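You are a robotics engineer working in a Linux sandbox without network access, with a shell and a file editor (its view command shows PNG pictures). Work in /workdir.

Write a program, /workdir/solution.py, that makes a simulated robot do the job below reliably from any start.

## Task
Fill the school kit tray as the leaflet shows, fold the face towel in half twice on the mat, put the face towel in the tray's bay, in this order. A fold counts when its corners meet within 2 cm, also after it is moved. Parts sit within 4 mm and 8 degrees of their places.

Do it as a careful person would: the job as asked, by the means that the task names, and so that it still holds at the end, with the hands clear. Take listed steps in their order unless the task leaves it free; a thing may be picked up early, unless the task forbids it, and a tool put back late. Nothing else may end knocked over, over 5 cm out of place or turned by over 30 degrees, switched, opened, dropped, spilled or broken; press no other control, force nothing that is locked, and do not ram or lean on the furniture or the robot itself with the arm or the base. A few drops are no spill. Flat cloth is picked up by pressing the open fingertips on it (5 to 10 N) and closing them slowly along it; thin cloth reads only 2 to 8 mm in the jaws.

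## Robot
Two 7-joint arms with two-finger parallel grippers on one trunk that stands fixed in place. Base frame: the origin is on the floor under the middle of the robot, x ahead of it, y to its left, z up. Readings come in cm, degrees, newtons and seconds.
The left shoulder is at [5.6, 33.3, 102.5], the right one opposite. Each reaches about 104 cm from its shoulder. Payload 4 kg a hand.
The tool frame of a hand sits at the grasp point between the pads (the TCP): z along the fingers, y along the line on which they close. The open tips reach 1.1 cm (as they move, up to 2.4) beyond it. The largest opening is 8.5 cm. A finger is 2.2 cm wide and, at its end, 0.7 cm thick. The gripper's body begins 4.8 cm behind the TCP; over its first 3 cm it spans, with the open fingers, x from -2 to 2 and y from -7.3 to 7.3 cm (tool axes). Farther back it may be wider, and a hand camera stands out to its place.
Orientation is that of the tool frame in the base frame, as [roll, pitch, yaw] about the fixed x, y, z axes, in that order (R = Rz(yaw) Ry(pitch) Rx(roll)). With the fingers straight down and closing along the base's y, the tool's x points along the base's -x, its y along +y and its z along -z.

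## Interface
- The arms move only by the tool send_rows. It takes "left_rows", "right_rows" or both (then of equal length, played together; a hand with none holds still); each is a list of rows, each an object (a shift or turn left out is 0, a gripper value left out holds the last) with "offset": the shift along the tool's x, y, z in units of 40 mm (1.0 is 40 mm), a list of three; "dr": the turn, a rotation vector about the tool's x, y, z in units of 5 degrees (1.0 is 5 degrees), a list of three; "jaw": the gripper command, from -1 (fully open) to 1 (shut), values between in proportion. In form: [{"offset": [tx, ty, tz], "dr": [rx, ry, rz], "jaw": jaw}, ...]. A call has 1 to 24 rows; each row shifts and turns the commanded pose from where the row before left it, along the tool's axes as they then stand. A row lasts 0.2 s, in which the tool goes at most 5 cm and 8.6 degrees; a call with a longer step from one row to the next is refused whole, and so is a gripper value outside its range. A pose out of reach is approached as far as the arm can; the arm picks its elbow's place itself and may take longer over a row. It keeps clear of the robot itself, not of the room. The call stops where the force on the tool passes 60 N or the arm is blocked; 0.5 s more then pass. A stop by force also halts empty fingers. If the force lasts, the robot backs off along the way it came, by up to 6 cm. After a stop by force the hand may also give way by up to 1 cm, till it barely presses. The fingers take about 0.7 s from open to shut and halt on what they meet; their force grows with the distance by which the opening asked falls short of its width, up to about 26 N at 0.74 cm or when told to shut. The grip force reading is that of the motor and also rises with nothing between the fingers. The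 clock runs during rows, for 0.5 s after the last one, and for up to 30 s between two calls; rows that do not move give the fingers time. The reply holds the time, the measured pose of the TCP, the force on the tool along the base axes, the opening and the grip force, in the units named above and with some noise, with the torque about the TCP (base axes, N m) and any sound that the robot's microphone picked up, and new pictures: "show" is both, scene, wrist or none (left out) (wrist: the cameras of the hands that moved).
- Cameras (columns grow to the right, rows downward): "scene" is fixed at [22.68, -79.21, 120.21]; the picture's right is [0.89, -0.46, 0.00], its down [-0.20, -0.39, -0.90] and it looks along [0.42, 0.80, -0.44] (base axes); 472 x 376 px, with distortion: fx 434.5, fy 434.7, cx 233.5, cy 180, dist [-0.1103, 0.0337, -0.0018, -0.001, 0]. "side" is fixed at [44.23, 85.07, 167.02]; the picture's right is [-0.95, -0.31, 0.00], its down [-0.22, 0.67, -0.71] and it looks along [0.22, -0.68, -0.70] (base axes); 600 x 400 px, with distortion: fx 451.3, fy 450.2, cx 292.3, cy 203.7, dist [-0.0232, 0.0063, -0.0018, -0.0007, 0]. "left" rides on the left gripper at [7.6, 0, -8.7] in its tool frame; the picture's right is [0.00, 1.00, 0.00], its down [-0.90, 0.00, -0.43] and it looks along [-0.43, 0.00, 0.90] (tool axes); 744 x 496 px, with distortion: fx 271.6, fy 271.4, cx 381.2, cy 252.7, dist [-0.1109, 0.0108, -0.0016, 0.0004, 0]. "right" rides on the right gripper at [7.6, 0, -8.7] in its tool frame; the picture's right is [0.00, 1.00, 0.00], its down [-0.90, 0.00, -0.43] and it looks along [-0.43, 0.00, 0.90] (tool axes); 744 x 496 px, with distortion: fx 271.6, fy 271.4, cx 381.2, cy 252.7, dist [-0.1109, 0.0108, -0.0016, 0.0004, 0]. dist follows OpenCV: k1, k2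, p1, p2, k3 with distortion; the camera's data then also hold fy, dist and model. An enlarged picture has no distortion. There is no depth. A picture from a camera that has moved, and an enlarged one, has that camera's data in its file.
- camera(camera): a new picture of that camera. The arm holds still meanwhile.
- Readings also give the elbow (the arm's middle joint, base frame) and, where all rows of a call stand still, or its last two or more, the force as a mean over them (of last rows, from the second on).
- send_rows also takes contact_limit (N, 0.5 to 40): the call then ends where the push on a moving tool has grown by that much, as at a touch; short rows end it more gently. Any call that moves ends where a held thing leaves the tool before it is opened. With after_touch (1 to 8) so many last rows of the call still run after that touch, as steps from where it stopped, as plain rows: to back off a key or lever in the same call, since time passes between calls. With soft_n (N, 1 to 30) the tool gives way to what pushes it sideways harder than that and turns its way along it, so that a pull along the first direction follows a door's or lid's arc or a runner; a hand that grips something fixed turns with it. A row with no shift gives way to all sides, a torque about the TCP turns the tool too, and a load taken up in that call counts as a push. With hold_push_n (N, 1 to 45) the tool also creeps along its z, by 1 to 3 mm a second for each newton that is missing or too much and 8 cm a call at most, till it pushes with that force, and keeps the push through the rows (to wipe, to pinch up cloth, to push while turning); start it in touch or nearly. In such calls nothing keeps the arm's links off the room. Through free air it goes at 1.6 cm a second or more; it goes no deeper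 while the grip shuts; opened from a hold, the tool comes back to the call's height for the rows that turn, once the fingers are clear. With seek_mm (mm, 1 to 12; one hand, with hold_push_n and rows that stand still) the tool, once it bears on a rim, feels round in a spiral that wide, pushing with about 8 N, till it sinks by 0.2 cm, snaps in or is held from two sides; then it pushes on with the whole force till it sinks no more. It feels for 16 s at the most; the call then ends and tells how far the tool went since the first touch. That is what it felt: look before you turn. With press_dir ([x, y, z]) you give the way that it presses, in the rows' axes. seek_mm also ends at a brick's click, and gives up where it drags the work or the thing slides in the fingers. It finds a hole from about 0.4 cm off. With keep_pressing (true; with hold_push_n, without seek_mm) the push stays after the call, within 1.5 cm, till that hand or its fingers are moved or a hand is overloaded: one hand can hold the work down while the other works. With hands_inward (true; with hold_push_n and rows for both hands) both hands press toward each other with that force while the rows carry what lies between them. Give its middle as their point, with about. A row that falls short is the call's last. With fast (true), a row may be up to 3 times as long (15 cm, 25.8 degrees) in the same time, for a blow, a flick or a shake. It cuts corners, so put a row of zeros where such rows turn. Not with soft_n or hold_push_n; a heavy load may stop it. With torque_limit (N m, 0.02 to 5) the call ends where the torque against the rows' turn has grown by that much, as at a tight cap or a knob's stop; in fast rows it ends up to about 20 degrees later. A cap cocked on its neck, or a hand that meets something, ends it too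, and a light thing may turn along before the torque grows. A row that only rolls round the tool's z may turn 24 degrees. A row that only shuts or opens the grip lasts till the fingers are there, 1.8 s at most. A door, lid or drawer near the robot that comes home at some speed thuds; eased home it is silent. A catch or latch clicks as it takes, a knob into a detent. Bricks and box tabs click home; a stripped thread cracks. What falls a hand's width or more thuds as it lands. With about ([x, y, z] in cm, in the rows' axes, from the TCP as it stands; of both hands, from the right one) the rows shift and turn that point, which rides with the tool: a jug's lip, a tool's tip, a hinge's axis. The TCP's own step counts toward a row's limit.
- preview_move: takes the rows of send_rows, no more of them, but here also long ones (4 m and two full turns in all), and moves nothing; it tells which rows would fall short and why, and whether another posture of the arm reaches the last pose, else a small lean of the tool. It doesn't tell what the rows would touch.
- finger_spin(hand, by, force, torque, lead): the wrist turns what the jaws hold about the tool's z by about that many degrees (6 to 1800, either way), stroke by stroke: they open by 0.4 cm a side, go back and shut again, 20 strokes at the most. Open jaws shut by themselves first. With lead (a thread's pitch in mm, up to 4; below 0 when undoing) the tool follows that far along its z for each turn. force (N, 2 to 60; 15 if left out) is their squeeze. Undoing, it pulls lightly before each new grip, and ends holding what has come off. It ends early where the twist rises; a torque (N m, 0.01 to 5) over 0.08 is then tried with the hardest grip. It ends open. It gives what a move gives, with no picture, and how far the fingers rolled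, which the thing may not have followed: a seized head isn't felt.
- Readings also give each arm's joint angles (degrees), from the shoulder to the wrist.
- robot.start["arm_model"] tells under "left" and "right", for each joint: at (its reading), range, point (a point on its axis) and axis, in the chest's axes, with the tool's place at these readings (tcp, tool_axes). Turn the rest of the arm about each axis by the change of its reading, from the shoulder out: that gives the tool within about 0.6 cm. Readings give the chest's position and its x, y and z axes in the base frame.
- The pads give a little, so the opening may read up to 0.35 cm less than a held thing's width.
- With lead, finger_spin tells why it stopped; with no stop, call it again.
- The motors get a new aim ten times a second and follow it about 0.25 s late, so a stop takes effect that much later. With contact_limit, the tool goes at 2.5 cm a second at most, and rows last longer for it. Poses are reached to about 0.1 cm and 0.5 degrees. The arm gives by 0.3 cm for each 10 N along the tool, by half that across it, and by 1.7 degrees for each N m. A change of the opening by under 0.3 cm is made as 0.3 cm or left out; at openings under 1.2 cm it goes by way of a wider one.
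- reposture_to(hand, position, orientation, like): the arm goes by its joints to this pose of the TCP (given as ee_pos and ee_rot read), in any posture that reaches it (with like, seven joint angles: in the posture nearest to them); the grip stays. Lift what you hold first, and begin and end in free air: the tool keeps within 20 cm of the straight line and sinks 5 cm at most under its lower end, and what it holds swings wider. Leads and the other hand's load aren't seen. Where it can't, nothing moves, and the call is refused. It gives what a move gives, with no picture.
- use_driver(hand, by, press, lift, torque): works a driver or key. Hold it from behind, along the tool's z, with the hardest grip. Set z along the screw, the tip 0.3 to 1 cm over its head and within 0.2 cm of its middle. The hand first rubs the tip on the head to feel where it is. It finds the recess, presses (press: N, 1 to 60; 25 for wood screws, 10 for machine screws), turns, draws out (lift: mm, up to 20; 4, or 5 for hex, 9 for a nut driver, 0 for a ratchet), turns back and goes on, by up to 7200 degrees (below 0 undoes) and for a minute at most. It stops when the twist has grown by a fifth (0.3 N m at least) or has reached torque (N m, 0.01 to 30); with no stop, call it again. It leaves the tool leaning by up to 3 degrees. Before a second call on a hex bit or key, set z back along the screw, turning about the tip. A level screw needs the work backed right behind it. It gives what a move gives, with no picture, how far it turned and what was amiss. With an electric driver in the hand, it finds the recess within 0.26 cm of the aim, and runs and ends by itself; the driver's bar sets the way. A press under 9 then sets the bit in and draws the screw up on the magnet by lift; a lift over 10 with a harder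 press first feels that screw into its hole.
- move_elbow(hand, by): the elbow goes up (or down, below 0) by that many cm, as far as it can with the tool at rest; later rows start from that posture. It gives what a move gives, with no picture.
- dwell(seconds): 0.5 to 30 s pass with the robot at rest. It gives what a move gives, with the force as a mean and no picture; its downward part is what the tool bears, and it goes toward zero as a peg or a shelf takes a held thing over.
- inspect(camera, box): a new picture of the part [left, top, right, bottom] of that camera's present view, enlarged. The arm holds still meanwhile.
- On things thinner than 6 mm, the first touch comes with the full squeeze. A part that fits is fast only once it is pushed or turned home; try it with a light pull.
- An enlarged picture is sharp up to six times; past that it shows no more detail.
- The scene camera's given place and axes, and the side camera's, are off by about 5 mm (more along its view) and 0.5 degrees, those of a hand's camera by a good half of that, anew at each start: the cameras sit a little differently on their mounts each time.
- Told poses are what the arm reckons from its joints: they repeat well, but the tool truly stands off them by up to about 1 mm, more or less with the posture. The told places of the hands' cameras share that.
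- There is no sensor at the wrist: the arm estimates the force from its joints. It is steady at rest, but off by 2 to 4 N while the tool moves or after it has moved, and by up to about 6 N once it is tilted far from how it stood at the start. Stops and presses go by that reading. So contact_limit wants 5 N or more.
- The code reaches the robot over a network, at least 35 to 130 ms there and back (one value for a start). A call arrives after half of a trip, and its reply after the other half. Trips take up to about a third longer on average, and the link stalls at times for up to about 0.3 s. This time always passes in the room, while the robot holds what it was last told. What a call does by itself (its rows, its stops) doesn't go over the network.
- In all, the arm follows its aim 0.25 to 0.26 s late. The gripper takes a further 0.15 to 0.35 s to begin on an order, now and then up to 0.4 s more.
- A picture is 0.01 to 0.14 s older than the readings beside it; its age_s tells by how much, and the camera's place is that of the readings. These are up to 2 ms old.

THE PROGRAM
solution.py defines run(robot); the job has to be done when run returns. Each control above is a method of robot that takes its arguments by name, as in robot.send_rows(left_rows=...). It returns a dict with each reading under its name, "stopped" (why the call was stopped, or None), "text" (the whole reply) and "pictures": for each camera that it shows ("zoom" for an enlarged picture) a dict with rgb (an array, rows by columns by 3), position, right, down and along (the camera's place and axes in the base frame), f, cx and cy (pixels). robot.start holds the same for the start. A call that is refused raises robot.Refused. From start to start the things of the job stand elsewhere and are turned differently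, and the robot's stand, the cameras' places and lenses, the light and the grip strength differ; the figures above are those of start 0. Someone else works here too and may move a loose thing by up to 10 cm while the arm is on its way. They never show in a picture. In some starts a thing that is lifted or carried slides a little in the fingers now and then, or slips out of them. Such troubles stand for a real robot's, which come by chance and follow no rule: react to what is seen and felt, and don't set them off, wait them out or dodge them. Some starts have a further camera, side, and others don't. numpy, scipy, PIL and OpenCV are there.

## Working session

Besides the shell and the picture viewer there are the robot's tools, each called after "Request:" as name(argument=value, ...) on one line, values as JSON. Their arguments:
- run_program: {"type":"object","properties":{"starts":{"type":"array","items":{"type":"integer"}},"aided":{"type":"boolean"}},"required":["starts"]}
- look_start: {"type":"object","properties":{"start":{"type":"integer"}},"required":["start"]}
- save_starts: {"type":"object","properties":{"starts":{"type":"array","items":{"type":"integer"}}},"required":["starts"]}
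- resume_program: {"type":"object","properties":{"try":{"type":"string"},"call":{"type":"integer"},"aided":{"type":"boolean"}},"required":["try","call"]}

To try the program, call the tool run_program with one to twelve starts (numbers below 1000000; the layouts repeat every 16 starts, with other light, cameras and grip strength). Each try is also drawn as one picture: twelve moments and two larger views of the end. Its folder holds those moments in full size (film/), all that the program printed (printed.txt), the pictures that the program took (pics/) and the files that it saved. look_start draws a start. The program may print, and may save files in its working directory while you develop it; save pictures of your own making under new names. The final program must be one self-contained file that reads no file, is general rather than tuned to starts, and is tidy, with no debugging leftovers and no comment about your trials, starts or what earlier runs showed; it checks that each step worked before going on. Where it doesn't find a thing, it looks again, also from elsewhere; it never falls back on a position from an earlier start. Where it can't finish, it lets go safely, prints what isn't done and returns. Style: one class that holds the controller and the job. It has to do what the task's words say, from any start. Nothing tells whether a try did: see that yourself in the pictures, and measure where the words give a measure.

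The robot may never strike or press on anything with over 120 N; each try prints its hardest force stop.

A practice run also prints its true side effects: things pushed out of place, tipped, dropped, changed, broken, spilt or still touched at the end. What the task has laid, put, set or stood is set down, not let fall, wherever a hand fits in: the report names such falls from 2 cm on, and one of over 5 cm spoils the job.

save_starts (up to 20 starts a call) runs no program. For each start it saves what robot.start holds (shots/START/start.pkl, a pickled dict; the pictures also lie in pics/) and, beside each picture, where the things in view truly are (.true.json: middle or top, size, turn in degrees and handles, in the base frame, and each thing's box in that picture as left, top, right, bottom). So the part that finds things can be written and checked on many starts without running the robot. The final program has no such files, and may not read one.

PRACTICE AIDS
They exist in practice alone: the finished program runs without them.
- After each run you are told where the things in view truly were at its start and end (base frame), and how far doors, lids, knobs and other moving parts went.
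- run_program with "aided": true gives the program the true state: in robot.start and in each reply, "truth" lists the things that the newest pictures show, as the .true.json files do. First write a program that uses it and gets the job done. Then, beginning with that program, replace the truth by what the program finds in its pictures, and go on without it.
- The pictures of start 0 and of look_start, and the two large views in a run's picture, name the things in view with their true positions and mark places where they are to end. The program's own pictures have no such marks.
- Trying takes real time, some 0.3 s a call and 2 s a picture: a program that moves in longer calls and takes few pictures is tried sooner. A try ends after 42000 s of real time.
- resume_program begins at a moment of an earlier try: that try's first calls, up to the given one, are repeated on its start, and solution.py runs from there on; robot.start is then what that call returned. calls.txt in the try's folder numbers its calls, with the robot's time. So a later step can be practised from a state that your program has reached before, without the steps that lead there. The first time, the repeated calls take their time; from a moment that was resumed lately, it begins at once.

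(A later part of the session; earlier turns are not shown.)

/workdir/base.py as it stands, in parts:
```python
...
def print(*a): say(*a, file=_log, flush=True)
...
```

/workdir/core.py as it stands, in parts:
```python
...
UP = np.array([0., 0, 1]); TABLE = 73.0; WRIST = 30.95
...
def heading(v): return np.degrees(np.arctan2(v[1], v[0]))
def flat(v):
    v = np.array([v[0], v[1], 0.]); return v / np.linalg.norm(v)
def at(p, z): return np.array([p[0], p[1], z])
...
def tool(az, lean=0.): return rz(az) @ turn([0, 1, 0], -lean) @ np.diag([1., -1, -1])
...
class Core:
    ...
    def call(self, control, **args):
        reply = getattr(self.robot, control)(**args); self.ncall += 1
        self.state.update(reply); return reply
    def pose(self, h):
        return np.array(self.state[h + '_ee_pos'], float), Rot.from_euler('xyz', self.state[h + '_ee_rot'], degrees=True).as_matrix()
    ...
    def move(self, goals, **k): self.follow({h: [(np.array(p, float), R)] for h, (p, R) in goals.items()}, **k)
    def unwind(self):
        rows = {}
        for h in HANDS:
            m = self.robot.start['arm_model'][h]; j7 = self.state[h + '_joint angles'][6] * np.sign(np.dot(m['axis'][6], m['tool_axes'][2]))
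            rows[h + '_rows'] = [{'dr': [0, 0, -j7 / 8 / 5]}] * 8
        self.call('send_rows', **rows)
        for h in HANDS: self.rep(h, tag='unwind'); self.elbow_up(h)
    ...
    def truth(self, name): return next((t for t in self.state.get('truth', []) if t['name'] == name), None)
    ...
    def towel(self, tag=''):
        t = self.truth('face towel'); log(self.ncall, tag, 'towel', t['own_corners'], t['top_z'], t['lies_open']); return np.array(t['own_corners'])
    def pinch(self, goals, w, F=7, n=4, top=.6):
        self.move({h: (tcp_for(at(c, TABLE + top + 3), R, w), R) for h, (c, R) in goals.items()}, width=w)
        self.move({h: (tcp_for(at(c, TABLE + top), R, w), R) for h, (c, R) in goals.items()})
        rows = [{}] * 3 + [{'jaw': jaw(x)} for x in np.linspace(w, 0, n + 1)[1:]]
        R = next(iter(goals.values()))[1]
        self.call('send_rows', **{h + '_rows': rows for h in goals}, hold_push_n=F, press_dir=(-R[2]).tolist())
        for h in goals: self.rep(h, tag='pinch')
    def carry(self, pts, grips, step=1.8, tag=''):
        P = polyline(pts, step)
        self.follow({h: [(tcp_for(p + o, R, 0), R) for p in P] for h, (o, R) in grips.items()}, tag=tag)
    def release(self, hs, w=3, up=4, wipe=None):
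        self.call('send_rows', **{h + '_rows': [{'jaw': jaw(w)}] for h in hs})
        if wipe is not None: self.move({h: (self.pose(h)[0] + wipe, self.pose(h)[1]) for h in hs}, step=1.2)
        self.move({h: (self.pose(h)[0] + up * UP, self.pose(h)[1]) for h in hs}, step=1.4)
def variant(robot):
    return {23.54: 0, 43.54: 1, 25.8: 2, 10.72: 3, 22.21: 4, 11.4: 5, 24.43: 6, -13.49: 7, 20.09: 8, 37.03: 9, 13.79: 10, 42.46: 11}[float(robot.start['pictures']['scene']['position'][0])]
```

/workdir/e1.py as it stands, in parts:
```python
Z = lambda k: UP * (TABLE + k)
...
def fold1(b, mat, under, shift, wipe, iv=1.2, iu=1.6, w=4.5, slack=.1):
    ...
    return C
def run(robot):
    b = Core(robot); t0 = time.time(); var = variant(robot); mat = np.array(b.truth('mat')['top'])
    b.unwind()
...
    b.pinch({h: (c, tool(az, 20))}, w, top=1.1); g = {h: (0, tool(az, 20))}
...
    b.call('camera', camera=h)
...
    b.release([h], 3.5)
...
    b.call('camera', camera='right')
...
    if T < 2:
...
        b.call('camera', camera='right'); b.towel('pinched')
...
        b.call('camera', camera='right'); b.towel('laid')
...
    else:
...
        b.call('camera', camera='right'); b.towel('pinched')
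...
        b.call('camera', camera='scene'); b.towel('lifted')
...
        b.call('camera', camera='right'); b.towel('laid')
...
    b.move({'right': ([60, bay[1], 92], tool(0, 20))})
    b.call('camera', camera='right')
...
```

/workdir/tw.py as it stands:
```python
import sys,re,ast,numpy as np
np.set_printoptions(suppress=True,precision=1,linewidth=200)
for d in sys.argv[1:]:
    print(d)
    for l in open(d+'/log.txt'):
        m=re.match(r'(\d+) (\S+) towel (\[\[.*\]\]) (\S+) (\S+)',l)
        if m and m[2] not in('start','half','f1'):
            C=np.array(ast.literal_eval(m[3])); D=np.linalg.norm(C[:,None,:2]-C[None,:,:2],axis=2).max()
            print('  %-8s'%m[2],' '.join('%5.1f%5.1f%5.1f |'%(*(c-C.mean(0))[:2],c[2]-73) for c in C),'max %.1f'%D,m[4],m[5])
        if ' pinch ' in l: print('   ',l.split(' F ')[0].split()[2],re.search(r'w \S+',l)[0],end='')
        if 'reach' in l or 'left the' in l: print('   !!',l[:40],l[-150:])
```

Request:
run_program(starts=[5,21,37,53,69,85,101,117,133,149,165,181], aided=true)

```text
start 5: the program ran to its end; ended at 74 s after 38 calls; force stops 0; side effects: none; picture: runs/012_start5/film.png
truly, at the start (base frame, cm): crayon box middle [75.2, 49.1, 77.7], turned -162.0 degrees; yellow squared notebook middle [70.4, 36.2, 80.6], turned -109.0 degrees; eraser middle [61.9, 45.5, 75.8], turned -98.0 degrees; pencil tube middle [59.9, 54.2, 78.0], turned 66.0 degrees; glue stick middle [66.1, 44.6, 77.2], turned -92.0 degrees; highlighter middle [69.6, 49.3, 77.5], turned -86.0 degrees; face towel middle [71.3, 8.2, 73.3], its own corners [[55.7, 24.0, 73.3], [55.6, -6.3, 73.4], [86.0, -6.9, 73.3], [86.0, 23.3, 73.6]], 100% lying open; mat top [71.6, 10.5, 73.0], turned -90.0 degrees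; tray's bay top [65.6, -21.0, 73.4], turned -90.0 degrees; kit tray middle [70.6, -21.0, 74.7], turned -90.0 degrees; tall riser middle [18.0, 95.5, 79.0], turned 0.0 degrees; purple notebook pack middle [17.5, 103.5, 83.9], turned 0.0 degrees; tall riser middle [4.0, 95.5, 79.0], turned 0.0 degrees; blue notebook pack middle [17.5, 109.5, 83.9], turned 0.0 degrees
truly, at the end (base frame, cm): crayon box middle [75.2, 49.1, 77.7], turned -162.0 degrees; yellow squared notebook middle [70.4, 36.2, 80.6], turned -109.0 degrees; eraser middle [61.9, 45.5, 75.8], turned -98.0 degrees; pencil tube middle [59.9, 54.2, 78.0], turned 66.0 degrees; glue stick middle [66.1, 44.6, 77.2], turned -92.0 degrees; highlighter middle [69.6, 49.3, 77.5], turned -86.0 degrees; face towel middle [65.7, -20.7, 75.8], its own corners [[71.6, -19.9, 74.1], [72.4, -14.7, 73.7], [72.2, -14.3, 75.5], [70.5, -19.5, 73.7]], 21% lying open; mat top [71.6, 10.5, 73.0], turned -90.0 degrees; tray's bay top [65.6, -21.0, 73.4], turned -90.0 degrees; kit tray middle [70.6, -21.0, 74.7], turned -90.0 degrees; notebook stand middle [70.4, 36.2, 74.6], turned -109.0 degrees
O wipe 0 f1 [-0.3  0.9  0.7] [0.7 1.6 0.4] pos 7.2 T 0 698

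start 21: the program ran to its end; ended at 66 s after 38 calls; force stops 0; side effects: none; picture: runs/012_start21/film.png
truly, at the start (base frame, cm): crayon box middle [75.2, 49.1, 77.7], turned -162.0 degrees; yellow squared notebook middle [70.4, 36.2, 80.6], turned -109.0 degrees; eraser middle [61.9, 45.5, 75.8], turned -98.0 degrees; pencil tube middle [59.9, 54.2, 78.0], turned 66.0 degrees; glue stick middle [66.1, 44.6, 77.2], turned -92.0 degrees; highlighter middle [69.6, 49.3, 77.5], turned -86.0 degrees; face towel middle [71.3, 8.2, 73.3], its own corners [[55.7, 24.0, 73.3], [55.6, -6.3, 73.4], [86.0, -6.9, 73.3], [86.0, 23.3, 73.6]], 100% lying open; mat top [71.6, 10.5, 73.0], turned -90.0 degrees; tray's bay top [65.6, -21.0, 73.4], turned -90.0 degrees; notebook stand middle [70.4, 36.2, 74.6], turned -109.0 degrees
truly, at the end (base frame, cm): crayon box middle [75.2, 49.1, 77.7], turned -162.0 degrees; yellow squared notebook middle [70.4, 36.2, 80.6], turned -109.0 degrees; eraser middle [61.9, 45.5, 75.8], turned -98.0 degrees; pencil tube middle [59.9, 54.2, 78.0], turned 66.0 degrees; glue stick middle [66.1, 44.6, 77.2], turned -92.0 degrees; highlighter middle [69.6, 49.3, 77.5], turned -86.0 degrees; face towel middle [65.2, -21.2, 75.8], its own corners [[59.0, -16.3, 73.7], [58.8, -15.2, 74.6], [58.9, -15.1, 76.8], [58.4, -18.8, 73.7]], 19% lying open; mat top [71.6, 10.5, 73.0], turned -90.0 degrees; tray's bay top [65.6, -21.0, 73.4], turned -90.0 degrees; kit tray middle [70.6, -21.0, 74.7], turned -90.0 degrees; notebook stand middle [70.4, 36.2, 74.6], turned -109.0 degrees
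U wipe 0 f1 [0.6 0.2 0.6] [0.2 1.2 1.3] pos 7.2 T 1 627

start 37: the program ran to its end; ended at 72 s after 39 calls; force stops 0; side effects: none; picture: runs/012_start37/film.png
truly, at the start (base frame, cm): crayon box middle [75.2, 49.1, 77.7], turned -162.0 degrees; yellow squared notebook middle [70.4, 36.2, 80.6], turned -109.0 degrees; eraser middle [61.9, 45.5, 75.8], turned -98.0 degrees; pencil tube middle [59.9, 54.2, 78.0], turned 66.0 degrees; glue stick middle [66.1, 44.6, 77.2], turned -92.0 degrees; highlighter middle [69.6, 49.3, 77.5], turned -86.0 degrees; face towel middle [71.3, 8.2, 73.3], its own corners [[55.7, 24.0, 73.3], [55.6, -6.3, 73.4], [86.0, -6.9, 73.3], [86.0, 23.3, 73.6]], 100% lying open; mat top [71.6, 10.5, 73.0], turned -90.0 degrees; tray's bay top [65.6, -21.0, 73.4], turned -90.0 degrees; notebook stand middle [70.4, 36.2, 74.6], turned -109.0 degrees; kit tray middle [70.6, -21.0, 74.7], turned -90.0 degrees
truly, at the end (base frame, cm): crayon box middle [75.2, 49.1, 77.7], turned -162.0 degrees; yellow squared notebook middle [70.4, 36.2, 80.6], turned -109.0 degrees; eraser middle [61.9, 45.5, 75.8], turned -98.0 degrees; pencil tube middle [59.9, 54.2, 78.0], turned 66.0 degrees; glue stick middle [66.1, 44.6, 77.2], turned -92.0 degrees; highlighter middle [69.6, 49.3, 77.5], turned -86.0 degrees; face towel middle [66.4, -22.0, 75.6], its own corners [[72.3, -16.2, 73.7], [73.1, -14.0, 75.1], [72.0, -15.3, 75.8], [66.4, -16.0, 73.7]], 22% lying open; mat top [71.6, 10.5, 73.0], turned -90.0 degrees; tray's bay top [65.6, -21.0, 73.4], turned -90.0 degrees; kit tray middle [70.6, -21.0, 74.7], turned -90.0 degrees; notebook stand middle [70.4, 36.2, 74.6], turned -109.0 degrees
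O wipe 1 f1 [0.4 0.1 1.1] [0.8 0.7 0.3] pos 7.2 T 2 650

start 53: the program ran to its end; ended at 84 s after 40 calls; force stops 0; side effects: none; picture: runs/012_start53/film.png
truly, at the start (base frame, cm): crayon box middle [75.2, 49.1, 77.7], turned -162.0 degrees; yellow squared notebook middle [70.4, 36.2, 80.6], turned -109.0 degrees; eraser middle [61.9, 45.5, 75.8], turned -98.0 degrees; pencil tube middle [59.9, 54.2, 78.0], turned 66.0 degrees; glue stick middle [66.1, 44.6, 77.2], turned -92.0 degrees; highlighter middle [69.6, 49.3, 77.5], turned -86.0 degrees; face towel middle [71.3, 8.2, 73.3], its own corners [[55.7, 24.0, 73.3], [55.6, -6.3, 73.4], [86.0, -6.9, 73.3], [86.0, 23.3, 73.6]], 100% lying open; mat top [71.6, 10.5, 73.0], turned -90.0 degrees; tray's bay top [65.6, -21.0, 73.4], turned -90.0 degrees; tall riser middle [18.0, 95.5, 79.0], turned 0.0 degrees
truly, at the end (base frame, cm): crayon box middle [75.2, 49.1, 77.7], turned -162.0 degrees; yellow squared notebook middle [70.4, 36.2, 80.6], turned -109.0 degrees; eraser middle [61.9, 45.5, 75.8], turned -98.0 degrees; pencil tube middle [59.9, 54.2, 78.0], turned 66.0 degrees; glue stick middle [66.1, 44.6, 77.2], turned -92.0 degrees; highlighter middle [69.6, 49.3, 77.5], turned -86.0 degrees; face towel middle [65.4, -21.7, 75.6], its own corners [[64.7, -14.5, 73.9], [62.6, -14.7, 73.7], [58.6, -15.5, 74.2], [64.5, -16.5, 73.7]], 22% lying open; mat top [71.6, 10.5, 73.0], turned -90.0 degrees; tray's bay top [65.6, -21.0, 73.4], turned -90.0 degrees; kit tray middle [70.6, -21.0, 74.7], turned -90.0 degrees; notebook stand middle [70.4, 36.2, 74.6], turned -109.0 degrees
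U wipe 1 f1 [0.2 0.6 0.6] [2.1 1.1 1.2] pos 7.2 T 3 718

start 69: the program ran to its end; ended at 64 s after 37 calls; force stops 0; side effects: none; picture: runs/012_start69/film.png
truly, at the start (base frame, cm): crayon box middle [75.2, 49.1, 77.7], turned -162.0 degrees; yellow squared notebook middle [70.4, 36.2, 80.6], turned -109.0 degrees; eraser middle [61.9, 45.5, 75.8], turned -98.0 degrees; pencil tube middle [59.9, 54.2, 78.0], turned 66.0 degrees; glue stick middle [66.1, 44.6, 77.2], turned -92.0 degrees; highlighter middle [69.6, 49.3, 77.5], turned -86.0 degrees; face towel middle [71.3, 8.2, 73.3], its own corners [[55.7, 24.0, 73.3], [55.6, -6.3, 73.4], [86.0, -6.9, 73.3], [86.0, 23.3, 73.6]], 100% lying open; mat top [71.6, 10.5, 73.0], turned -90.0 degrees; tray's bay top [65.6, -21.0, 73.4], turned -90.0 degrees; tall riser middle [18.0, 95.5, 79.0], turned 0.0 degrees; purple notebook pack middle [17.5, 103.5, 83.9], turned 0.0 degrees; tall riser middle [4.0, 95.5, 79.0], turned 0.0 degrees; blue notebook pack middle [17.5, 109.5, 83.9], turned 0.0 degrees; kit tray middle [70.6, -21.0, 74.7], turned -90.0 degrees; red notebook pack middle [4.5, 103.5, 83.9], turned 0.0 degrees
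truly, at the end (base frame, cm): crayon box middle [75.2, 49.1, 77.7], turned -162.0 degrees; yellow squared notebook middle [71.1, 35.8, 80.6], turned -101.0 degrees; eraser middle [61.9, 45.5, 75.8], turned -98.0 degrees; pencil tube middle [59.9, 54.2, 78.0], turned 66.0 degrees; glue stick middle [66.1, 44.6, 77.2], turned -92.0 degrees; highlighter middle [69.6, 49.3, 77.5], turned -86.0 degrees; face towel middle [65.1, -21.5, 75.8], its own corners [[70.0, -17.9, 73.7], [71.0, -14.6, 73.9], [72.0, -15.8, 75.3], [69.9, -20.6, 73.7]], 20% lying open; mat top [71.6, 10.5, 73.0], turned -90.0 degrees; tray's bay top [65.6, -21.0, 73.4], turned -90.0 degrees; kit tray middle [70.6, -21.0, 74.7], turned -90.0 degrees; notebook stand middle [71.1, 35.9, 74.6], turned -101.0 degrees
O wipe 0 f1 [-0.1  0.1  0.9] [-0.4  0.8  0.6] pos 5.5 T 1 606

start 85: the program ran to its end; ended at 70 s after 38 calls; force stops 0; side effects: none; picture: runs/012_start85/film.png
truly, at the start (base frame, cm): crayon box middle [75.2, 49.1, 77.7], turned -162.0 degrees; yellow squared notebook middle [70.4, 36.2, 80.6], turned -109.0 degrees; eraser middle [61.9, 45.5, 75.8], turned -98.0 degrees; pencil tube middle [59.9, 54.2, 78.0], turned 66.0 degrees; glue stick middle [66.1, 44.6, 77.2], turned -92.0 degrees; highlighter middle [69.6, 49.3, 77.5], turned -86.0 degrees; face towel middle [71.3, 8.2, 73.3], its own corners [[55.7, 24.0, 73.3], [55.6, -6.3, 73.4], [86.0, -6.9, 73.3], [86.0, 23.3, 73.6]], 100% lying open; mat top [71.6, 10.5, 73.0], turned -90.0 degrees; tray's bay top [65.6, -21.0, 73.4], turned -90.0 degrees; tall riser middle [18.0, 95.5, 79.0], turned 0.0 degrees; purple notebook pack middle [17.5, 103.5, 83.9], turned 0.0 degrees; tall riser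 middle [4.0, 95.5, 79.0], turned 0.0 degrees; blue notebook pack middle [17.5, 109.5, 83.9], turned 0.0 degrees; red notebook pack middle [4.5, 103.5, 83.9], turned 0.0 degrees
truly, at the end (base frame, cm): crayon box middle [75.2, 49.1, 77.7], turned -162.0 degrees; yellow squared notebook middle [70.4, 36.2, 80.6], turned -109.0 degrees; eraser middle [61.9, 45.5, 75.8], turned -98.0 degrees; pencil tube middle [59.9, 54.2, 78.0], turned 66.0 degrees; glue stick middle [66.1, 44.6, 77.2], turned -92.0 degrees; highlighter middle [69.6, 49.3, 77.5], turned -86.0 degrees; face towel middle [64.7, -21.3, 75.7], its own corners [[58.8, -14.3, 73.7], [58.6, -14.6, 74.2], [58.4, -15.7, 75.1], [63.8, -15.6, 74.1]], 21% lying open; mat top [71.6, 10.5, 73.0], turned -90.0 degrees; tray's bay top [65.6, -21.0, 73.4], turned -90.0 degrees; kit tray middle [70.6, -21.0, 74.7], turned -90.0 degrees; notebook stand middle [70.4, 36.2, 74.6], turned -109.0 degrees
U wipe 0 f1 [ 0.3 -0.1  0.6] [0.6 0.8 1.5] pos 5.5 T 2 615

start 101: the program ran to its end; ended at 71 s after 38 calls; force stops 0; side effects: none; picture: runs/012_start101/film.png
truly, at the start (base frame, cm): crayon box middle [75.2, 49.1, 77.7], turned -162.0 degrees; yellow squared notebook middle [70.4, 36.2, 80.6], turned -109.0 degrees; eraser middle [61.9, 45.5, 75.8], turned -98.0 degrees; pencil tube middle [59.9, 54.2, 78.0], turned 66.0 degrees; glue stick middle [66.1, 44.6, 77.2], turned -92.0 degrees; highlighter middle [69.6, 49.3, 77.5], turned -86.0 degrees; face towel middle [71.3, 8.2, 73.3], its own corners [[55.7, 24.0, 73.3], [55.6, -6.3, 73.4], [86.0, -6.9, 73.3], [86.0, 23.3, 73.6]], 100% lying open; mat top [71.6, 10.5, 73.0], turned -90.0 degrees; tray's bay top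 [65.6, -21.0, 73.4], turned -90.0 degrees; tall riser middle [18.0, 95.5, 79.0], turned 0.0 degrees; purple notebook pack middle [17.5, 103.5, 83.9], turned 0.0 degrees
truly, at the end (base frame, cm): crayon box middle [75.2, 49.1, 77.7], turned -162.0 degrees; yellow squared notebook middle [73.3, 35.5, 80.6], turned -80.0 degrees; eraser middle [61.9, 45.5, 75.8], turned -98.0 degrees; pencil tube middle [59.9, 54.2, 78.0], turned 66.0 degrees; glue stick middle [66.1, 44.6, 77.2], turned -92.0 degrees; highlighter middle [69.6, 49.3, 77.5], turned -86.0 degrees; face towel middle [66.3, -22.0, 75.3], its own corners [[69.9, -13.2, 73.7], [71.2, -13.2, 74.2], [72.0, -14.7, 74.5], [66.2, -16.1, 73.7]], 23% lying open; mat top [71.6, 10.5, 73.0], turned -90.0 degrees; tray's bay top [65.6, -21.0, 73.4], turned -90.0 degrees; kit tray middle [70.6, -21.0, 74.7], turned -90.0 degrees; notebook stand middle [73.3, 35.6, 74.6], turned -80.0 degrees
O wipe 1 f1 [-0.3  0.7  0.8] [0.  1.3 0.6] pos 5.5 T 3 604

start 117: the program ran to its end; ended at 75 s after 40 calls; force stops 0; side effects: none; picture: runs/012_start117/film.png
truly, at the start (base frame, cm): crayon box middle [75.2, 49.1, 77.7], turned -162.0 degrees; yellow squared notebook middle [70.4, 36.2, 80.6], turned -109.0 degrees; eraser middle [61.9, 45.5, 75.8], turned -98.0 degrees; pencil tube middle [59.9, 54.2, 78.0], turned 66.0 degrees; glue stick middle [66.1, 44.6, 77.2], turned -92.0 degrees; highlighter middle [69.6, 49.3, 77.5], turned -86.0 degrees; face towel middle [71.3, 8.2, 73.3], its own corners [[55.7, 24.0, 73.3], [55.6, -6.3, 73.4], [86.0, -6.9, 73.3], [86.0, 23.3, 73.6]], 100% lying open; mat top [71.6, 10.5, 73.0], turned -90.0 degrees; tray's bay top [65.6, -21.0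, 73.4], turned -90.0 degrees; kit tray middle [70.6, -21.0, 74.7], turned -90.0 degrees; tall riser middle [18.0, 95.5, 79.0], turned 0.0 degrees
truly, at the end (base frame, cm): crayon box middle [75.2, 49.1, 77.7], turned -162.0 degrees; yellow squared notebook middle [70.4, 36.2, 80.6], turned -109.0 degrees; eraser middle [61.9, 45.5, 75.8], turned -98.0 degrees; pencil tube middle [59.9, 54.2, 78.0], turned 66.0 degrees; glue stick middle [66.1, 44.6, 77.2], turned -92.0 degrees; highlighter middle [69.6, 49.3, 77.5], turned -86.0 degrees; face towel middle [64.6, -21.9, 76.1], its own corners [[57.7, -17.9, 73.7], [57.8, -16.8, 73.9], [58.7, -17.0, 75.9], [57.8, -20.6, 74.2]], 17% lying open; mat top [71.6, 10.5, 73.0], turned -90.0 degrees; tray's bay top [65.6, -21.0, 73.4], turned -90.0 degrees; kit tray middle [70.6, -21.0, 74.7], turned -90.0 degrees; notebook stand middle [70.4, 36.2, 74.6], turned -109.0 degrees
U wipe 1 f1 [0.3 0.3 0.6] [-1.2  1.8  1.3] pos 5.5 T 0 712

start 133: the program ran to its end; ended at 69 s after 38 calls; force stops 0; side effects: none; picture: runs/012_start133/film.png
truly, at the start (base frame, cm): crayon box middle [75.2, 49.1, 77.7], turned -162.0 degrees; yellow squared notebook middle [70.4, 36.2, 80.6], turned -109.0 degrees; eraser middle [61.9, 45.5, 75.8], turned -98.0 degrees; pencil tube middle [59.9, 54.2, 78.0], turned 66.0 degrees; glue stick middle [66.1, 44.6, 77.2], turned -92.0 degrees; highlighter middle [69.6, 49.3, 77.5], turned -86.0 degrees; face towel middle [71.3, 8.2, 73.3], its own corners [[55.7, 24.0, 73.3], [55.6, -6.3, 73.4], [86.0, -6.9, 73.3], [86.0, 23.3, 73.6]], 100% lying open; mat top [71.6, 10.5, 73.0], turned -90.0 degrees; tray's bay top [65.6, -21.0, 73.4], turned -90.0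 degrees; kit tray middle [70.6, -21.0, 74.7], turned -90.0 degrees; tall riser middle [18.0, 95.5, 79.0], turned 0.0 degrees
truly, at the end (base frame, cm): crayon box middle [75.2, 49.1, 77.7], turned -162.0 degrees; yellow squared notebook middle [70.5, 36.3, 80.6], turned -109.0 degrees; eraser middle [61.9, 45.5, 75.8], turned -98.0 degrees; pencil tube middle [59.9, 54.2, 78.0], turned 66.0 degrees; glue stick middle [66.1, 44.6, 77.2], turned -92.0 degrees; highlighter middle [69.6, 49.3, 77.5], turned -86.0 degrees; face towel middle [65.8, -22.5, 75.6], its own corners [[71.0, -14.5, 73.7], [71.7, -14.3, 74.5], [71.8, -15.4, 74.9], [65.8, -16.3, 73.7]], 21% lying open; mat top [71.6, 10.5, 73.0], turned -90.0 degrees; tray's bay top [65.6, -21.0, 73.4], turned -90.0 degrees; kit tray middle [70.6, -21.0, 74.7], turned -90.0 degrees; notebook stand middle [70.4, 36.2, 74.6], turned -109.0 degrees
O wipe 0 f1 [-0.2  0.3  0.7] [0.3 1.  0.6] pos 4 T 2 658

start 149: the program ran to its end; ended at 68 s after 38 calls; force stops 0; side effects: none; picture: runs/012_start149/film.png
truly, at the start (base frame, cm): crayon box middle [75.2, 49.1, 77.7], turned -162.0 degrees; yellow squared notebook middle [70.4, 36.2, 80.6], turned -109.0 degrees; eraser middle [61.9, 45.5, 75.8], turned -98.0 degrees; pencil tube middle [59.9, 54.2, 78.0], turned 66.0 degrees; glue stick middle [66.1, 44.6, 77.2], turned -92.0 degrees; highlighter middle [69.6, 49.3, 77.5], turned -86.0 degrees; face towel middle [71.3, 8.2, 73.3], its own corners [[55.7, 24.0, 73.3], [55.6, -6.3, 73.4], [86.0, -6.9, 73.3], [86.0, 23.3, 73.6]], 100% lying open; mat top [71.6, 10.5, 73.0], turned -90.0 degrees; tray's bay top [65.6, -21.0, 73.4], turned -90.0 degrees; notebook stand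 middle [70.4, 36.2, 74.6], turned -109.0 degrees; kit tray middle [70.6, -21.0, 74.7], turned -90.0 degrees
truly, at the end (base frame, cm): crayon box middle [75.2, 49.1, 77.7], turned -162.0 degrees; yellow squared notebook middle [70.4, 36.2, 80.6], turned -109.0 degrees; eraser middle [61.9, 45.5, 75.8], turned -98.0 degrees; pencil tube middle [59.9, 54.2, 78.0], turned 66.0 degrees; glue stick middle [66.1, 44.6, 77.2], turned -92.0 degrees; highlighter middle [69.6, 49.3, 77.5], turned -86.0 degrees; face towel middle [65.2, -21.5, 75.2], its own corners [[56.4, -14.7, 74.3], [63.8, -16.0, 74.8], [62.6, -17.1, 74.7], [56.7, -14.8, 73.7]], 26% lying open; mat top [71.6, 10.5, 73.0], turned -90.0 degrees; tray's bay top [65.6, -21.0, 73.4], turned -90.0 degrees; kit tray middle [70.6, -21.0, 74.7], turned -90.0 degrees; notebook stand middle [70.4, 36.2, 74.6], turned -109.0 degrees
U wipe 0 f1 [0.2 0.8 0.6] [0.7 1.5 1.6] pos 4 T 3 625

start 165: the program ran to its end; ended at 72 s after 39 calls; force stops 0; side effects: none; picture: runs/012_start165/film.png
truly, at the start (base frame, cm): crayon box middle [75.2, 49.1, 77.7], turned -162.0 degrees; yellow squared notebook middle [70.4, 36.2, 80.6], turned -109.0 degrees; eraser middle [61.9, 45.5, 75.8], turned -98.0 degrees; pencil tube middle [59.9, 54.2, 78.0], turned 66.0 degrees; glue stick middle [66.1, 44.6, 77.2], turned -92.0 degrees; highlighter middle [69.6, 49.3, 77.5], turned -86.0 degrees; face towel middle [71.3, 8.2, 73.3], its own corners [[55.7, 24.0, 73.3], [55.6, -6.3, 73.4], [86.0, -6.9, 73.3], [86.0, 23.3, 73.6]], 100% lying open; mat top [71.6, 10.5, 73.0], turned -90.0 degrees; tray's bay top [65.6, -21.0, 73.4], turned -90.0 degrees; kit tray middle [70.6, -21.0, 74.7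], turned -90.0 degrees; tall riser middle [18.0, 95.5, 79.0], turned 0.0 degrees
truly, at the end (base frame, cm): crayon box middle [75.2, 49.1, 77.7], turned -162.0 degrees; yellow squared notebook middle [73.8, 35.5, 80.6], turned -76.0 degrees; eraser middle [61.9, 45.5, 75.8], turned -98.0 degrees; pencil tube middle [59.9, 54.2, 78.0], turned 66.0 degrees; glue stick middle [66.1, 44.6, 77.2], turned -92.0 degrees; highlighter middle [69.6, 49.3, 77.5], turned -86.0 degrees; face towel middle [66.4, -20.1, 76.0], its own corners [[72.1, -18.7, 73.7], [71.3, -13.1, 73.7], [71.7, -14.4, 74.2], [71.8, -19.3, 73.7]], 19% lying open; mat top [71.6, 10.5, 73.0], turned -90.0 degrees; tray's bay top [65.6, -21.0, 73.4], turned -90.0 degrees; kit tray middle [70.6, -21.0, 74.7], turned -90.0 degrees; notebook stand middle [73.8, 35.5, 74.6], turned -76.0 degrees
O wipe 1 f1 [-0.2  0.7  0.8] [0.2 1.2 0.6] pos 4 T 0 678

start 181: the program ran to its end; ended at 70 s after 40 calls; force stops 0; side effects: none; picture: runs/012_start181/film.png
truly, at the start (base frame, cm): crayon box middle [75.2, 49.1, 77.7], turned -162.0 degrees; yellow squared notebook middle [70.4, 36.2, 80.6], turned -109.0 degrees; eraser middle [61.9, 45.5, 75.8], turned -98.0 degrees; pencil tube middle [59.9, 54.2, 78.0], turned 66.0 degrees; glue stick middle [66.1, 44.6, 77.2], turned -92.0 degrees; highlighter middle [69.6, 49.3, 77.5], turned -86.0 degrees; face towel middle [71.3, 8.2, 73.3], its own corners [[55.7, 24.0, 73.3], [55.6, -6.3, 73.4], [86.0, -6.9, 73.3], [86.0, 23.3, 73.6]], 100% lying open; mat top [71.6, 10.5, 73.0], turned -90.0 degrees; tray's bay top [65.6, -21.0, 73.4], turned -90.0 degrees; notebook stand middle [70.4, 36.2, 74.6], turned -109.0 degrees
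truly, at the end (base frame, cm): crayon box middle [75.2, 49.1, 77.7], turned -162.0 degrees; yellow squared notebook middle [70.4, 36.2, 80.6], turned -109.0 degrees; eraser middle [61.9, 45.5, 75.8], turned -98.0 degrees; pencil tube middle [59.9, 54.2, 78.0], turned 66.0 degrees; glue stick middle [66.1, 44.6, 77.2], turned -92.0 degrees; highlighter middle [69.6, 49.3, 77.5], turned -86.0 degrees; face towel middle [64.3, -22.1, 76.0], its own corners [[56.6, -18.2, 73.8], [57.4, -17.8, 74.0], [57.4, -17.9, 74.9], [57.2, -19.8, 73.7]], 18% lying open; mat top [71.6, 10.5, 73.0], turned -90.0 degrees; tray's bay top [65.6, -21.0, 73.4], turned -90.0 degrees; kit tray middle [70.6, -21.0, 74.7], turned -90.0 degrees; notebook stand middle [70.4, 36.2, 74.6], turned -109.0 degrees
U wipe 1 f1 [0.1 1.1 0.5] [-0.5  1.8  0.6] pos 4 T 1 695
```

```bash
cd /workdir; python3 tw.py runs/012_start{5,21,37,53,69,85,101,117,133,149,165,181} | cut -c1-150; head -6 runs/012_start5/log.txt | cut -c1-200
```

```text
runs/012_start5
    left w 0.59    right w 0.38    right w 1.15  f2        -0.2  0.7  0.9 |   0.1  0.4  2.1 |  -0.2 -0.8  2.5 |   0.1 -0.2  0.4 | mean [71.1 24.1] max
    right w 1.85  pinched   -0.1  0.5  0.8 |   0.1  0.5  1.6 |  -0.3 -0.4  2.1 |   0.2 -0.5  0.4 | mean [71.  22.8] max 1.0 78.3 0.19
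  lifted     0.2 -0.6  5.1 |   0.5  1.0  6.6 |  -0.2  1.0  8.4 |  -0.5 -1.3  3.9 | mean [70.7 19.5] max 2.5 86.6 0.14
  laid       0.2 -2.4  1.0 |   0.6  2.5  1.0 |   0.1  2.0  2.5 |  -0.8 -2.0  0.6 | mean [ 71.3 -17.5] max 4.9 79.4 0.17
  end       -0.1 -2.8  1.1 |   0.7  2.4  0.7 |   0.5  2.8  2.5 |  -1.2 -2.4  0.7 | mean [ 71.7 -17.1] max 5.6 78.7 0.21
runs/012_start21
    left w 0.36    right w 0.44    right w 0.83  f2         0.2  0.4  0.8 |  -0.1 -0.1  1.6 |   0.4 -0.6  2.5 |  -0.3  0.1  0.3 | mean [57.4 22.6] max
    right w 1.61  pinched   -0.0  0.2  0.8 |  -0.2  0.1  1.5 |   0.7 -0.2  2.4 |  -0.3 -0.1  0.3 | mean [58.5 21.2] max 1.0 77.6 0.2
  lifted    -0.2 -0.1  5.4 |  -0.2  0.6  6.6 |   0.6  1.2  8.4 |  -0.3 -1.6  4.8 | mean [57.7 18.2] max 3.0 86.1 0.15
  laid      -0.1  0.2  0.7 |   0.0  1.0  1.7 |   0.9  1.1  3.7 |  -0.8 -2.4  0.7 | mean [ 59.4 -16.3] max 3.9 79.4 0.18
  end        0.2  0.1  0.7 |   0.0  1.2  1.6 |   0.1  1.3  3.8 |  -0.4 -2.4  0.7 | mean [ 58.8 -16.4] max 3.7 79.2 0.19
runs/012_start37
    left w 0.41    right w 0.43    right w 0.84  f2         0.4 -0.1  0.9 |   0.0  1.1  2.0 |  -0.3 -0.9  2.3 |  -0.2 -0.2  0.3 | mean [72.  23.2] max
    right w 1.83  pinched    0.4  0.0  0.9 |   0.2  1.1  1.7 |  -0.3 -1.1  2.2 |  -0.2 -0.1  0.3 | mean [69.9 23.4] max 2.3 78.4 0.18
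  lifted    -0.2  0.1  5.8 |   0.6  1.2  7.3 |   0.7 -1.1  8.8 |  -1.3 -0.2  5.3 | mean [67.6 22.8] max 2.4 87.1 0.15
  laid       1.8 -0.6  2.9 |   1.8  0.8  4.4 |  -0.0 -0.4  5.0 |  -3.5  0.2  0.7 | mean [ 70.  -16.2] max 5.3 79.9 0.17
  end        1.4 -0.8  0.7 |   2.2  1.4  2.1 |   1.1  0.1  2.8 |  -4.5 -0.6  0.7 | mean [ 70.9 -15.4] max 7.0 78.8 0.22
runs/012_start53
    left w 0.41    right w 0.41    right w 0.6  f2         0.2  0.4  0.8 |  -0.0  0.4  1.6 |  -0.2 -0.8  2.5 |   0.1 -0.1  0.3 | mean [57.3 24.9] max 
    right w 1.55  pinched    0.2  0.6  0.8 |  -0.2  0.4  1.4 |  -0.2 -1.1  2.4 |   0.1  0.0  0.3 | mean [59.1 24.8] max 1.7 78.0 0.22
  lifted     0.5  0.7  5.8 |  -0.1  0.6  6.2 |  -1.4 -0.6  7.2 |   1.1 -0.8  3.3 | mean [62.7 24.9] max 2.5 86.4 0.15
  laid       1.7  0.9  0.8 |  -0.2  0.6  0.6 |  -3.0 -0.4  2.5 |   1.7 -1.2  0.6 | mean [ 62.8 -15.3] max 4.9 79.7 0.18
  end        2.1  0.8  0.9 |   0.0  0.6  0.7 |  -4.0 -0.2  1.2 |   1.9 -1.2  0.7 | mean [ 62.6 -15.3] max 6.2 79.4 0.22
runs/012_start69
    left w 0.38    right w 0.35    right w 0.8  f2        -0.2  0.2  0.9 |  -0.0  0.6  2.1 |   0.3 -0.9  2.4 |  -0.2  0.1  0.4 | mean [72.5 24.1] max 
    right w 1.76  pinched    0.0  0.1  0.9 |  -0.3  0.5  2.2 |   0.2 -0.7  2.5 |   0.1  0.0  0.4 | mean [71.7 23.7] max 1.3 78.2 0.22
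  lifted     0.1 -0.8  3.0 |  -0.6  1.7  5.0 |   0.4  0.8  6.3 |  -0.1 -1.9  2.4 | mean [70.9 20.5] max 3.6 86.7 0.16
  laid      -0.3 -0.9  0.7 |  -0.2  2.8  1.8 |   0.9  1.5  2.9 |  -0.3 -3.6  0.6 | mean [ 70.2 -17. ] max 6.4 80.2 0.18
  end       -0.7 -0.7  0.7 |   0.3  2.6  0.9 |   1.3  1.4  2.3 |  -0.8 -3.4  0.7 | mean [ 70.7 -17.2] max 6.1 79.3 0.2
runs/012_start85
    left w 0.39    right w 0.68    right w 1.25  f2         0.1  0.4  0.9 |  -0.0  0.2  1.5 |   0.1 -1.0  2.5 |  -0.1  0.5  0.3 | mean [57.  22.6] max
    right w 2.13  pinched    0.1  0.5  0.9 |  -0.0  0.1  1.5 |   0.3 -1.2  1.9 |  -0.2  0.7  0.3 | mean [59.3 22.6] max 2.0 78.3 0.18
  lifted    -0.0  0.8  7.4 |  -0.5  0.3  8.3 |  -0.7 -1.2  8.5 |   1.3  0.0  4.4 | mean [61.2 22.3] max 2.3 86.7 0.15
  laid      -1.1  0.8  2.9 |  -0.8  0.4  3.5 |  -0.4 -1.0  4.3 |   2.4 -0.3  0.7 | mean [ 61.6 -15.4] max 3.7 79.9 0.16
  end       -1.1  0.7  0.7 |  -1.3  0.4  1.2 |  -1.5 -0.7  2.1 |   3.9 -0.6  1.1 | mean [ 59.9 -15. ] max 5.4 79.5 0.21
runs/012_start101
    left w 0.48    right w 0.36    right w 1.11  f2        -0.1  0.5  1.0 |  -0.1  0.5  2.2 |   0.1 -1.0  2.6 |   0.2  0.0  0.4 | mean [71.8 23.8] max
    right w 1.68  pinched   -0.1  0.5  0.9 |  -0.1  0.5  1.8 |   0.0 -1.0  2.4 |   0.1  0.0  0.4 | mean [70.3 24.1] max 1.5 78.2 0.21
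  lifted    -0.3  0.9  6.9 |   0.9  0.6  8.1 |   1.5 -0.8  8.3 |  -2.1 -0.8  3.5 | mean [66.8 24.2] max 3.6 86.9 0.16
  laid       0.7  0.8  0.7 |   1.2  1.0  2.2 |   1.4 -0.3  2.9 |  -3.1 -1.6  0.6 | mean [ 69.3 -14.5] max 5.0 79.2 0.18
  end        0.1  1.1  0.7 |   1.4  1.1  1.2 |   2.2 -0.4  1.5 |  -3.6 -1.8  0.7 | mean [ 69.8 -14.3] max 6.0 78.2 0.23
runs/012_start117
    left w 0.4    right w 0.59    right w 1.21  f2        -0.3  0.4  0.9 |  -0.2  0.3  1.8 |   0.8 -0.7  2.6 |  -0.5  0.1  0.3 | mean [58.2 22.9] max 
    right w 2.57  pinched   -0.5  0.3  0.9 |  -0.2  0.2  1.6 |   1.1 -0.6  2.5 |  -0.5 -0.1  0.3 | mean [58.9 21.1] max 1.8 79.1 0.18
  lifted    -0.6 -0.5  3.7 |  -0.1  0.8  5.2 |   0.9  1.6  7.6 |  -0.2 -1.8  3.1 | mean [58.4 17.3] max 3.6 87.1 0.14
  laid      -0.5  0.2  0.7 |  -0.1  1.4  1.0 |   1.1  1.2  2.5 |  -0.6 -2.7  0.9 | mean [ 58.3 -18.1] max 4.3 80.1 0.15
  end       -0.3  0.2  0.7 |  -0.2  1.3  0.9 |   0.7  1.1  2.9 |  -0.2 -2.5  1.2 | mean [ 58.  -18.1] max 3.8 80.7 0.17
runs/012_start133
    left w 0.4    right w 0.44    right w 1.08  f2        -0.1  0.4  0.9 |  -0.0  0.5  2.2 |  -0.0 -1.0  2.8 |   0.2  0.1  0.4 | mean [72.2 23.2] max 
    right w 1.68  pinched   -0.1  0.4  0.9 |  -0.2  0.4  2.0 |   0.0 -0.9  2.5 |   0.1  0.1  0.4 | mean [69.7 23.8] max 1.4 79.3 0.2
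  lifted    -0.0  0.5  6.7 |   1.0  0.4  8.7 |   1.0 -0.7  9.1 |  -1.9 -0.3  4.7 | mean [66.9 23.5] max 3.0 88.0 0.14
  laid       1.5  0.3  0.7 |   0.8  1.0  2.0 |   0.8 -0.3  2.3 |  -3.2 -1.0  0.7 | mean [ 69.  -15.2] max 4.8 81.0 0.17
  end        0.9  0.6  0.7 |   1.6  0.8  1.5 |   1.7 -0.3  1.9 |  -4.3 -1.2  0.7 | mean [ 70.1 -15.1] max 6.2 79.3 0.21
runs/012_start149
    left w 0.44    right w 0.52    right w 0.68  f2        -0.3  0.2  0.8 |   0.3  0.9  1.7 |   0.2 -0.6  2.6 |  -0.3 -0.5  0.3 | mean [57.1 23.4] max
    right w 1.88  pinched   -0.3  0.2  0.8 |   0.4  0.9  1.6 |   0.4 -0.6  2.8 |  -0.3 -0.5  0.3 | mean [57.9 23. ] max 1.6 77.4 0.23
  lifted    -1.7  0.6  0.9 |   2.0  0.3  4.6 |   1.4 -0.9  5.2 |  -1.7 -0.1  0.3 | mean [59.5 22.9] max 3.7 85.8 0.21
  laid      -3.4  0.9  1.3 |   3.9 -0.3  1.6 |   2.6 -1.4  1.5 |  -3.2  0.9  0.7 | mean [ 59.9 -15.7] max 7.4 78.9 0.25
  end       -3.5  0.9  1.3 |   3.9 -0.4  1.8 |   2.7 -1.5  1.7 |  -3.2  0.8  0.7 | mean [ 59.9 -15.6] max 7.5 79.5 0.26
runs/012_start165
    left w 0.4    right w 0.28    right w 0.72   !! 22  right [67.58 24.98 77.82] err [-0.03  right hand out of reach, approached as far as the arm ca

  f2         0.0  0.3  0.9 |  -0.1  0.7  2.1 |  -0.2 -0.6  2.3 |   0.2 -0.3  0.4 | mean [71.8 25.4] max 1.3 77.6 0.28
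    right w 2.12  pinched    0.2  0.1  0.7 |  -0.1  0.7  1.2 |  -0.3 -0.2  1.9 |   0.3 -0.6  0.3 | mean [72.2 22.5] max 1.4 80.0 0.19
  lifted     0.4 -0.4  6.9 |  -0.1  1.0  7.7 |  -0.9  1.3 10.2 |   0.7 -1.9  6.3 | mean [71.4 21.4] max 3.6 88.8 0.14
  laid       0.4 -1.1  0.7 |  -0.5  2.0  0.9 |  -0.3  1.1  2.4 |   0.3 -2.1  0.7 | mean [ 71.5 -17.2] max 4.2 81.2 0.16
  end        0.4 -2.3  0.7 |  -0.4  3.3  0.7 |  -0.0  2.0  1.2 |   0.1 -2.9  0.7 | mean [ 71.7 -16.4] max 6.2 81.0 0.19
runs/012_start181
    left w 0.44    right w 0.41    right w 0.81  f2        -0.5  0.2  0.8 |   0.2  0.5  1.7 |   0.8  0.4  2.2 |  -0.5 -1.0  0.3 | mean [57.6 23.7] max
    right w 1.89  pinched   -0.6  0.1  0.8 |   0.3  0.4  1.7 |   0.9  0.3  2.5 |  -0.7 -1.0  0.3 | mean [58.4 22.7] max 2.1 79.1 0.19
  lifted    -0.9 -0.7  4.9 |   0.3  0.8  6.1 |   0.6  1.4  7.3 |   0.0 -1.6  4.2 | mean [57.5 19.6] max 3.1 87.5 0.15
  laid      -0.8 -0.5  0.7 |   0.3  1.1  0.9 |   1.0  1.7  1.9 |  -0.5 -2.4  0.7 | mean [ 57.7 -17.4] max 4.4 80.3 0.17
  end       -0.6  0.2  0.8 |   0.2  0.6  1.0 |   0.2  0.5  1.9 |   0.0 -1.4  0.7 | mean [ 57.2 -18.4] max 2.0 80.5 0.18
1 unwind left [ 32.02  72.39 102.06]  F [0.9, 0.7, 0.6] w 8.5 q [-92, 38, -66, 80, 34, 84, -26] t 2.7 
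2 elbow 5.0 left [ 32.05  72.38 102.04]  F [-0.1, 0.2, -0.2] w 8.5 q [-76, 27, -30, 80, 14, 76, -9] t 4.7 
2 unwind right [ 52.6  -13.66  99.29]  F [1.2, -0.8, 2.5] w 8.5 q [61, 48, 82, 80, -47, 91, 53] t 4.7 
3 elbow 9.1 right [ 52.61 -13.7   99.25]  F [0.5, -1.6, 0.1] w 8.5 q [40, 30, 29, 79, -15, 74, 27] t 7.3 
3 start towel [[55.7, 24.0, 73.3], [55.6, -6.3, 73.4], [86.0, -6.9, 73.3], [86.0, 23.3, 73.6]] 73.6 1.0
4  left [57.31 22.68 78.94] err [0.01 0.01 0.16] [-0.2  -0.1  -0.19] F [0.1, -0.6, -0.8] w 4.51 q [-24, 59, -55, 90, 46, 54, 49] t 12.5 
```

```bash
cd /workdir; python3 - <<'E'
s=open('e1.py').read()
s=s[:s.index('def run(robot)')]+'''def run(robot):
    b = Core(robot); t0 = time.time(); var = variant(robot); mat = np.array(b.truth('mat')['top'])
    b.unwind()
    T = var % 4; k = var // 4; s = 1 if T < 2 else -1
    C = fold1(b, mat, 0, 1.3 * s, 0)
    A = at((C[0] + C[3]) / 2, 0); B = at((C[1] + C[2]) / 2, 0); w = 4.5; pos = 5.5
    ev = flat(A - B); eu = np.cross(ev, UP); az = heading(eu); ins = w / 2 - .65; d = s * ev; D = s * Y
    h = 'left'; c = (B if s > 0 else A) + ins * d - pos * eu
    b.move({'right': ([52, -35, 95], tool(0, 10)), 'left': ([60, mat[1] + 12, 92], tool(0, 20))})
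    b.move({'left': (c + Z(10), tool(az, 20))})
    b.pinch({h: (c, tool(az, 20))}, w, top=1.1); g = {h: (0, tool(az, 20))}
    b.carry([c + Z(.5), c + .5 * d + Z(5), c + 6 * d + Z(10.5), c + 12 * d + Z(12), c + 15 * d + Z(10)], g)
    b.call('camera', camera=h)
    C = b.towel('half'); e = at((C[0] + C[3]) / 2 if s > 0 else (C[1] + C[2]) / 2, 0) - (2 * ins + .3) * d - pos * eu
    b.carry([c + 15 * d + Z(10), e - 3.5 * d + Z(7), e - 1.2 * d + Z(4.5), e + Z(2.5)], g, 1.4)
    b.release([h], 3.5)
    b.move({'left': (at(e, 96), tool(0, 20))})
    b.move({'left': ([50, 45, 98], tool(0, 10)), 'right': (at(e - 8 * d - 3 * X, 88), tool(az, 25))})
    b.call('camera', camera='right')
    C = b.towel('f2'); K = at(C.mean(0), 0)
    bay = at(b.truth("tray's bay")['top'], 0); h = 'right'
    if T < 2:
        w = 8.4; off = [.8, 1.8, 0.0][k]; c = K - 7.2 * eu - (14.6 - w / 2 + off) * ev; R = tool(az, 20); R1 = tool(0, 20); hi = [5.5, 9][T]
        b.pinch({h: (c, R)}, w, top=2.2, F=10, n=4); g = {h: (0, R1)}
        b.call('camera', camera='right'); b.towel('pinched')
        o = bay - off * Y
        b.carry([c + Z(1), c - 1.5 * Y + Z(hi), o + 14 * Y + Z(hi), o + 6 * Y + Z(hi), o + 2.5 * Y + Z(4), o + Y + Z(2), o - .5 * Y + Z(1.6)], g, 1.6)
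        b.call('camera', camera='right'); b.towel('laid')
        p, R = b.pose(h); b.move({h: (p - 2.5 * Y + .6 * UP, R)}, width=7, step=.6)
    else:
        w = [6.5, 8.4, 7.5][k]
        if T == 2: c = K - 1.8 * eu + (w / 2 - 1) * ev; R = tool(az, 25); R1 = tool(20, 20)
        else: c = K - (w / 2 - .5) * flat(eu - ev); R = tool(az + 45, 20); R1 = tool(45, 20)
        b.pinch({h: (c, R)}, w, top=2.2, F=10, n=4); g = {h: (0, R1)}
        b.call('camera', camera='right'); b.towel('pinched')
        q = flat(X - Y); o = bay + (10.3 - (w - 1)) * q
        b.carry([c + Z(1), c + Z(6), c - 6 * q + Z(16), c - 8 * q + Z(20)], g, 2)
        b.call('camera', camera='scene'); b.towel('lifted')
        b.carry([c - 8 * q + Z(20), o - 15 * q + Z(20)], g, 3)
        b.carry([o - 15 * q + Z(20), o - 13 * q + Z(15), o - 3 * q + Z(4), o - q + Z(2), o + Z(1.6)], g, 1.6)
        b.call('camera', camera='right'); b.towel('laid')
        p, R = b.pose(h); b.move({h: (p + 1.5 * q + .6 * UP, R)}, width=5, step=.4)
    b.move({h: (b.pose(h)[0] + 6 * UP, R1)}, step=1.5)
    b.move({'right': ([60, bay[1], 92], tool(0, 20))})
    b.call('camera', camera='right')
    C = b.towel('end'); print('T', T, k, round(time.time() - t0))
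'''
open('e1.py','w').write(s)
E
cat core.py e1.py > solution.py; sed -i "s/'mean',C.mean(0)\[:2\],//" tw.py
```

```text
(no output)
```

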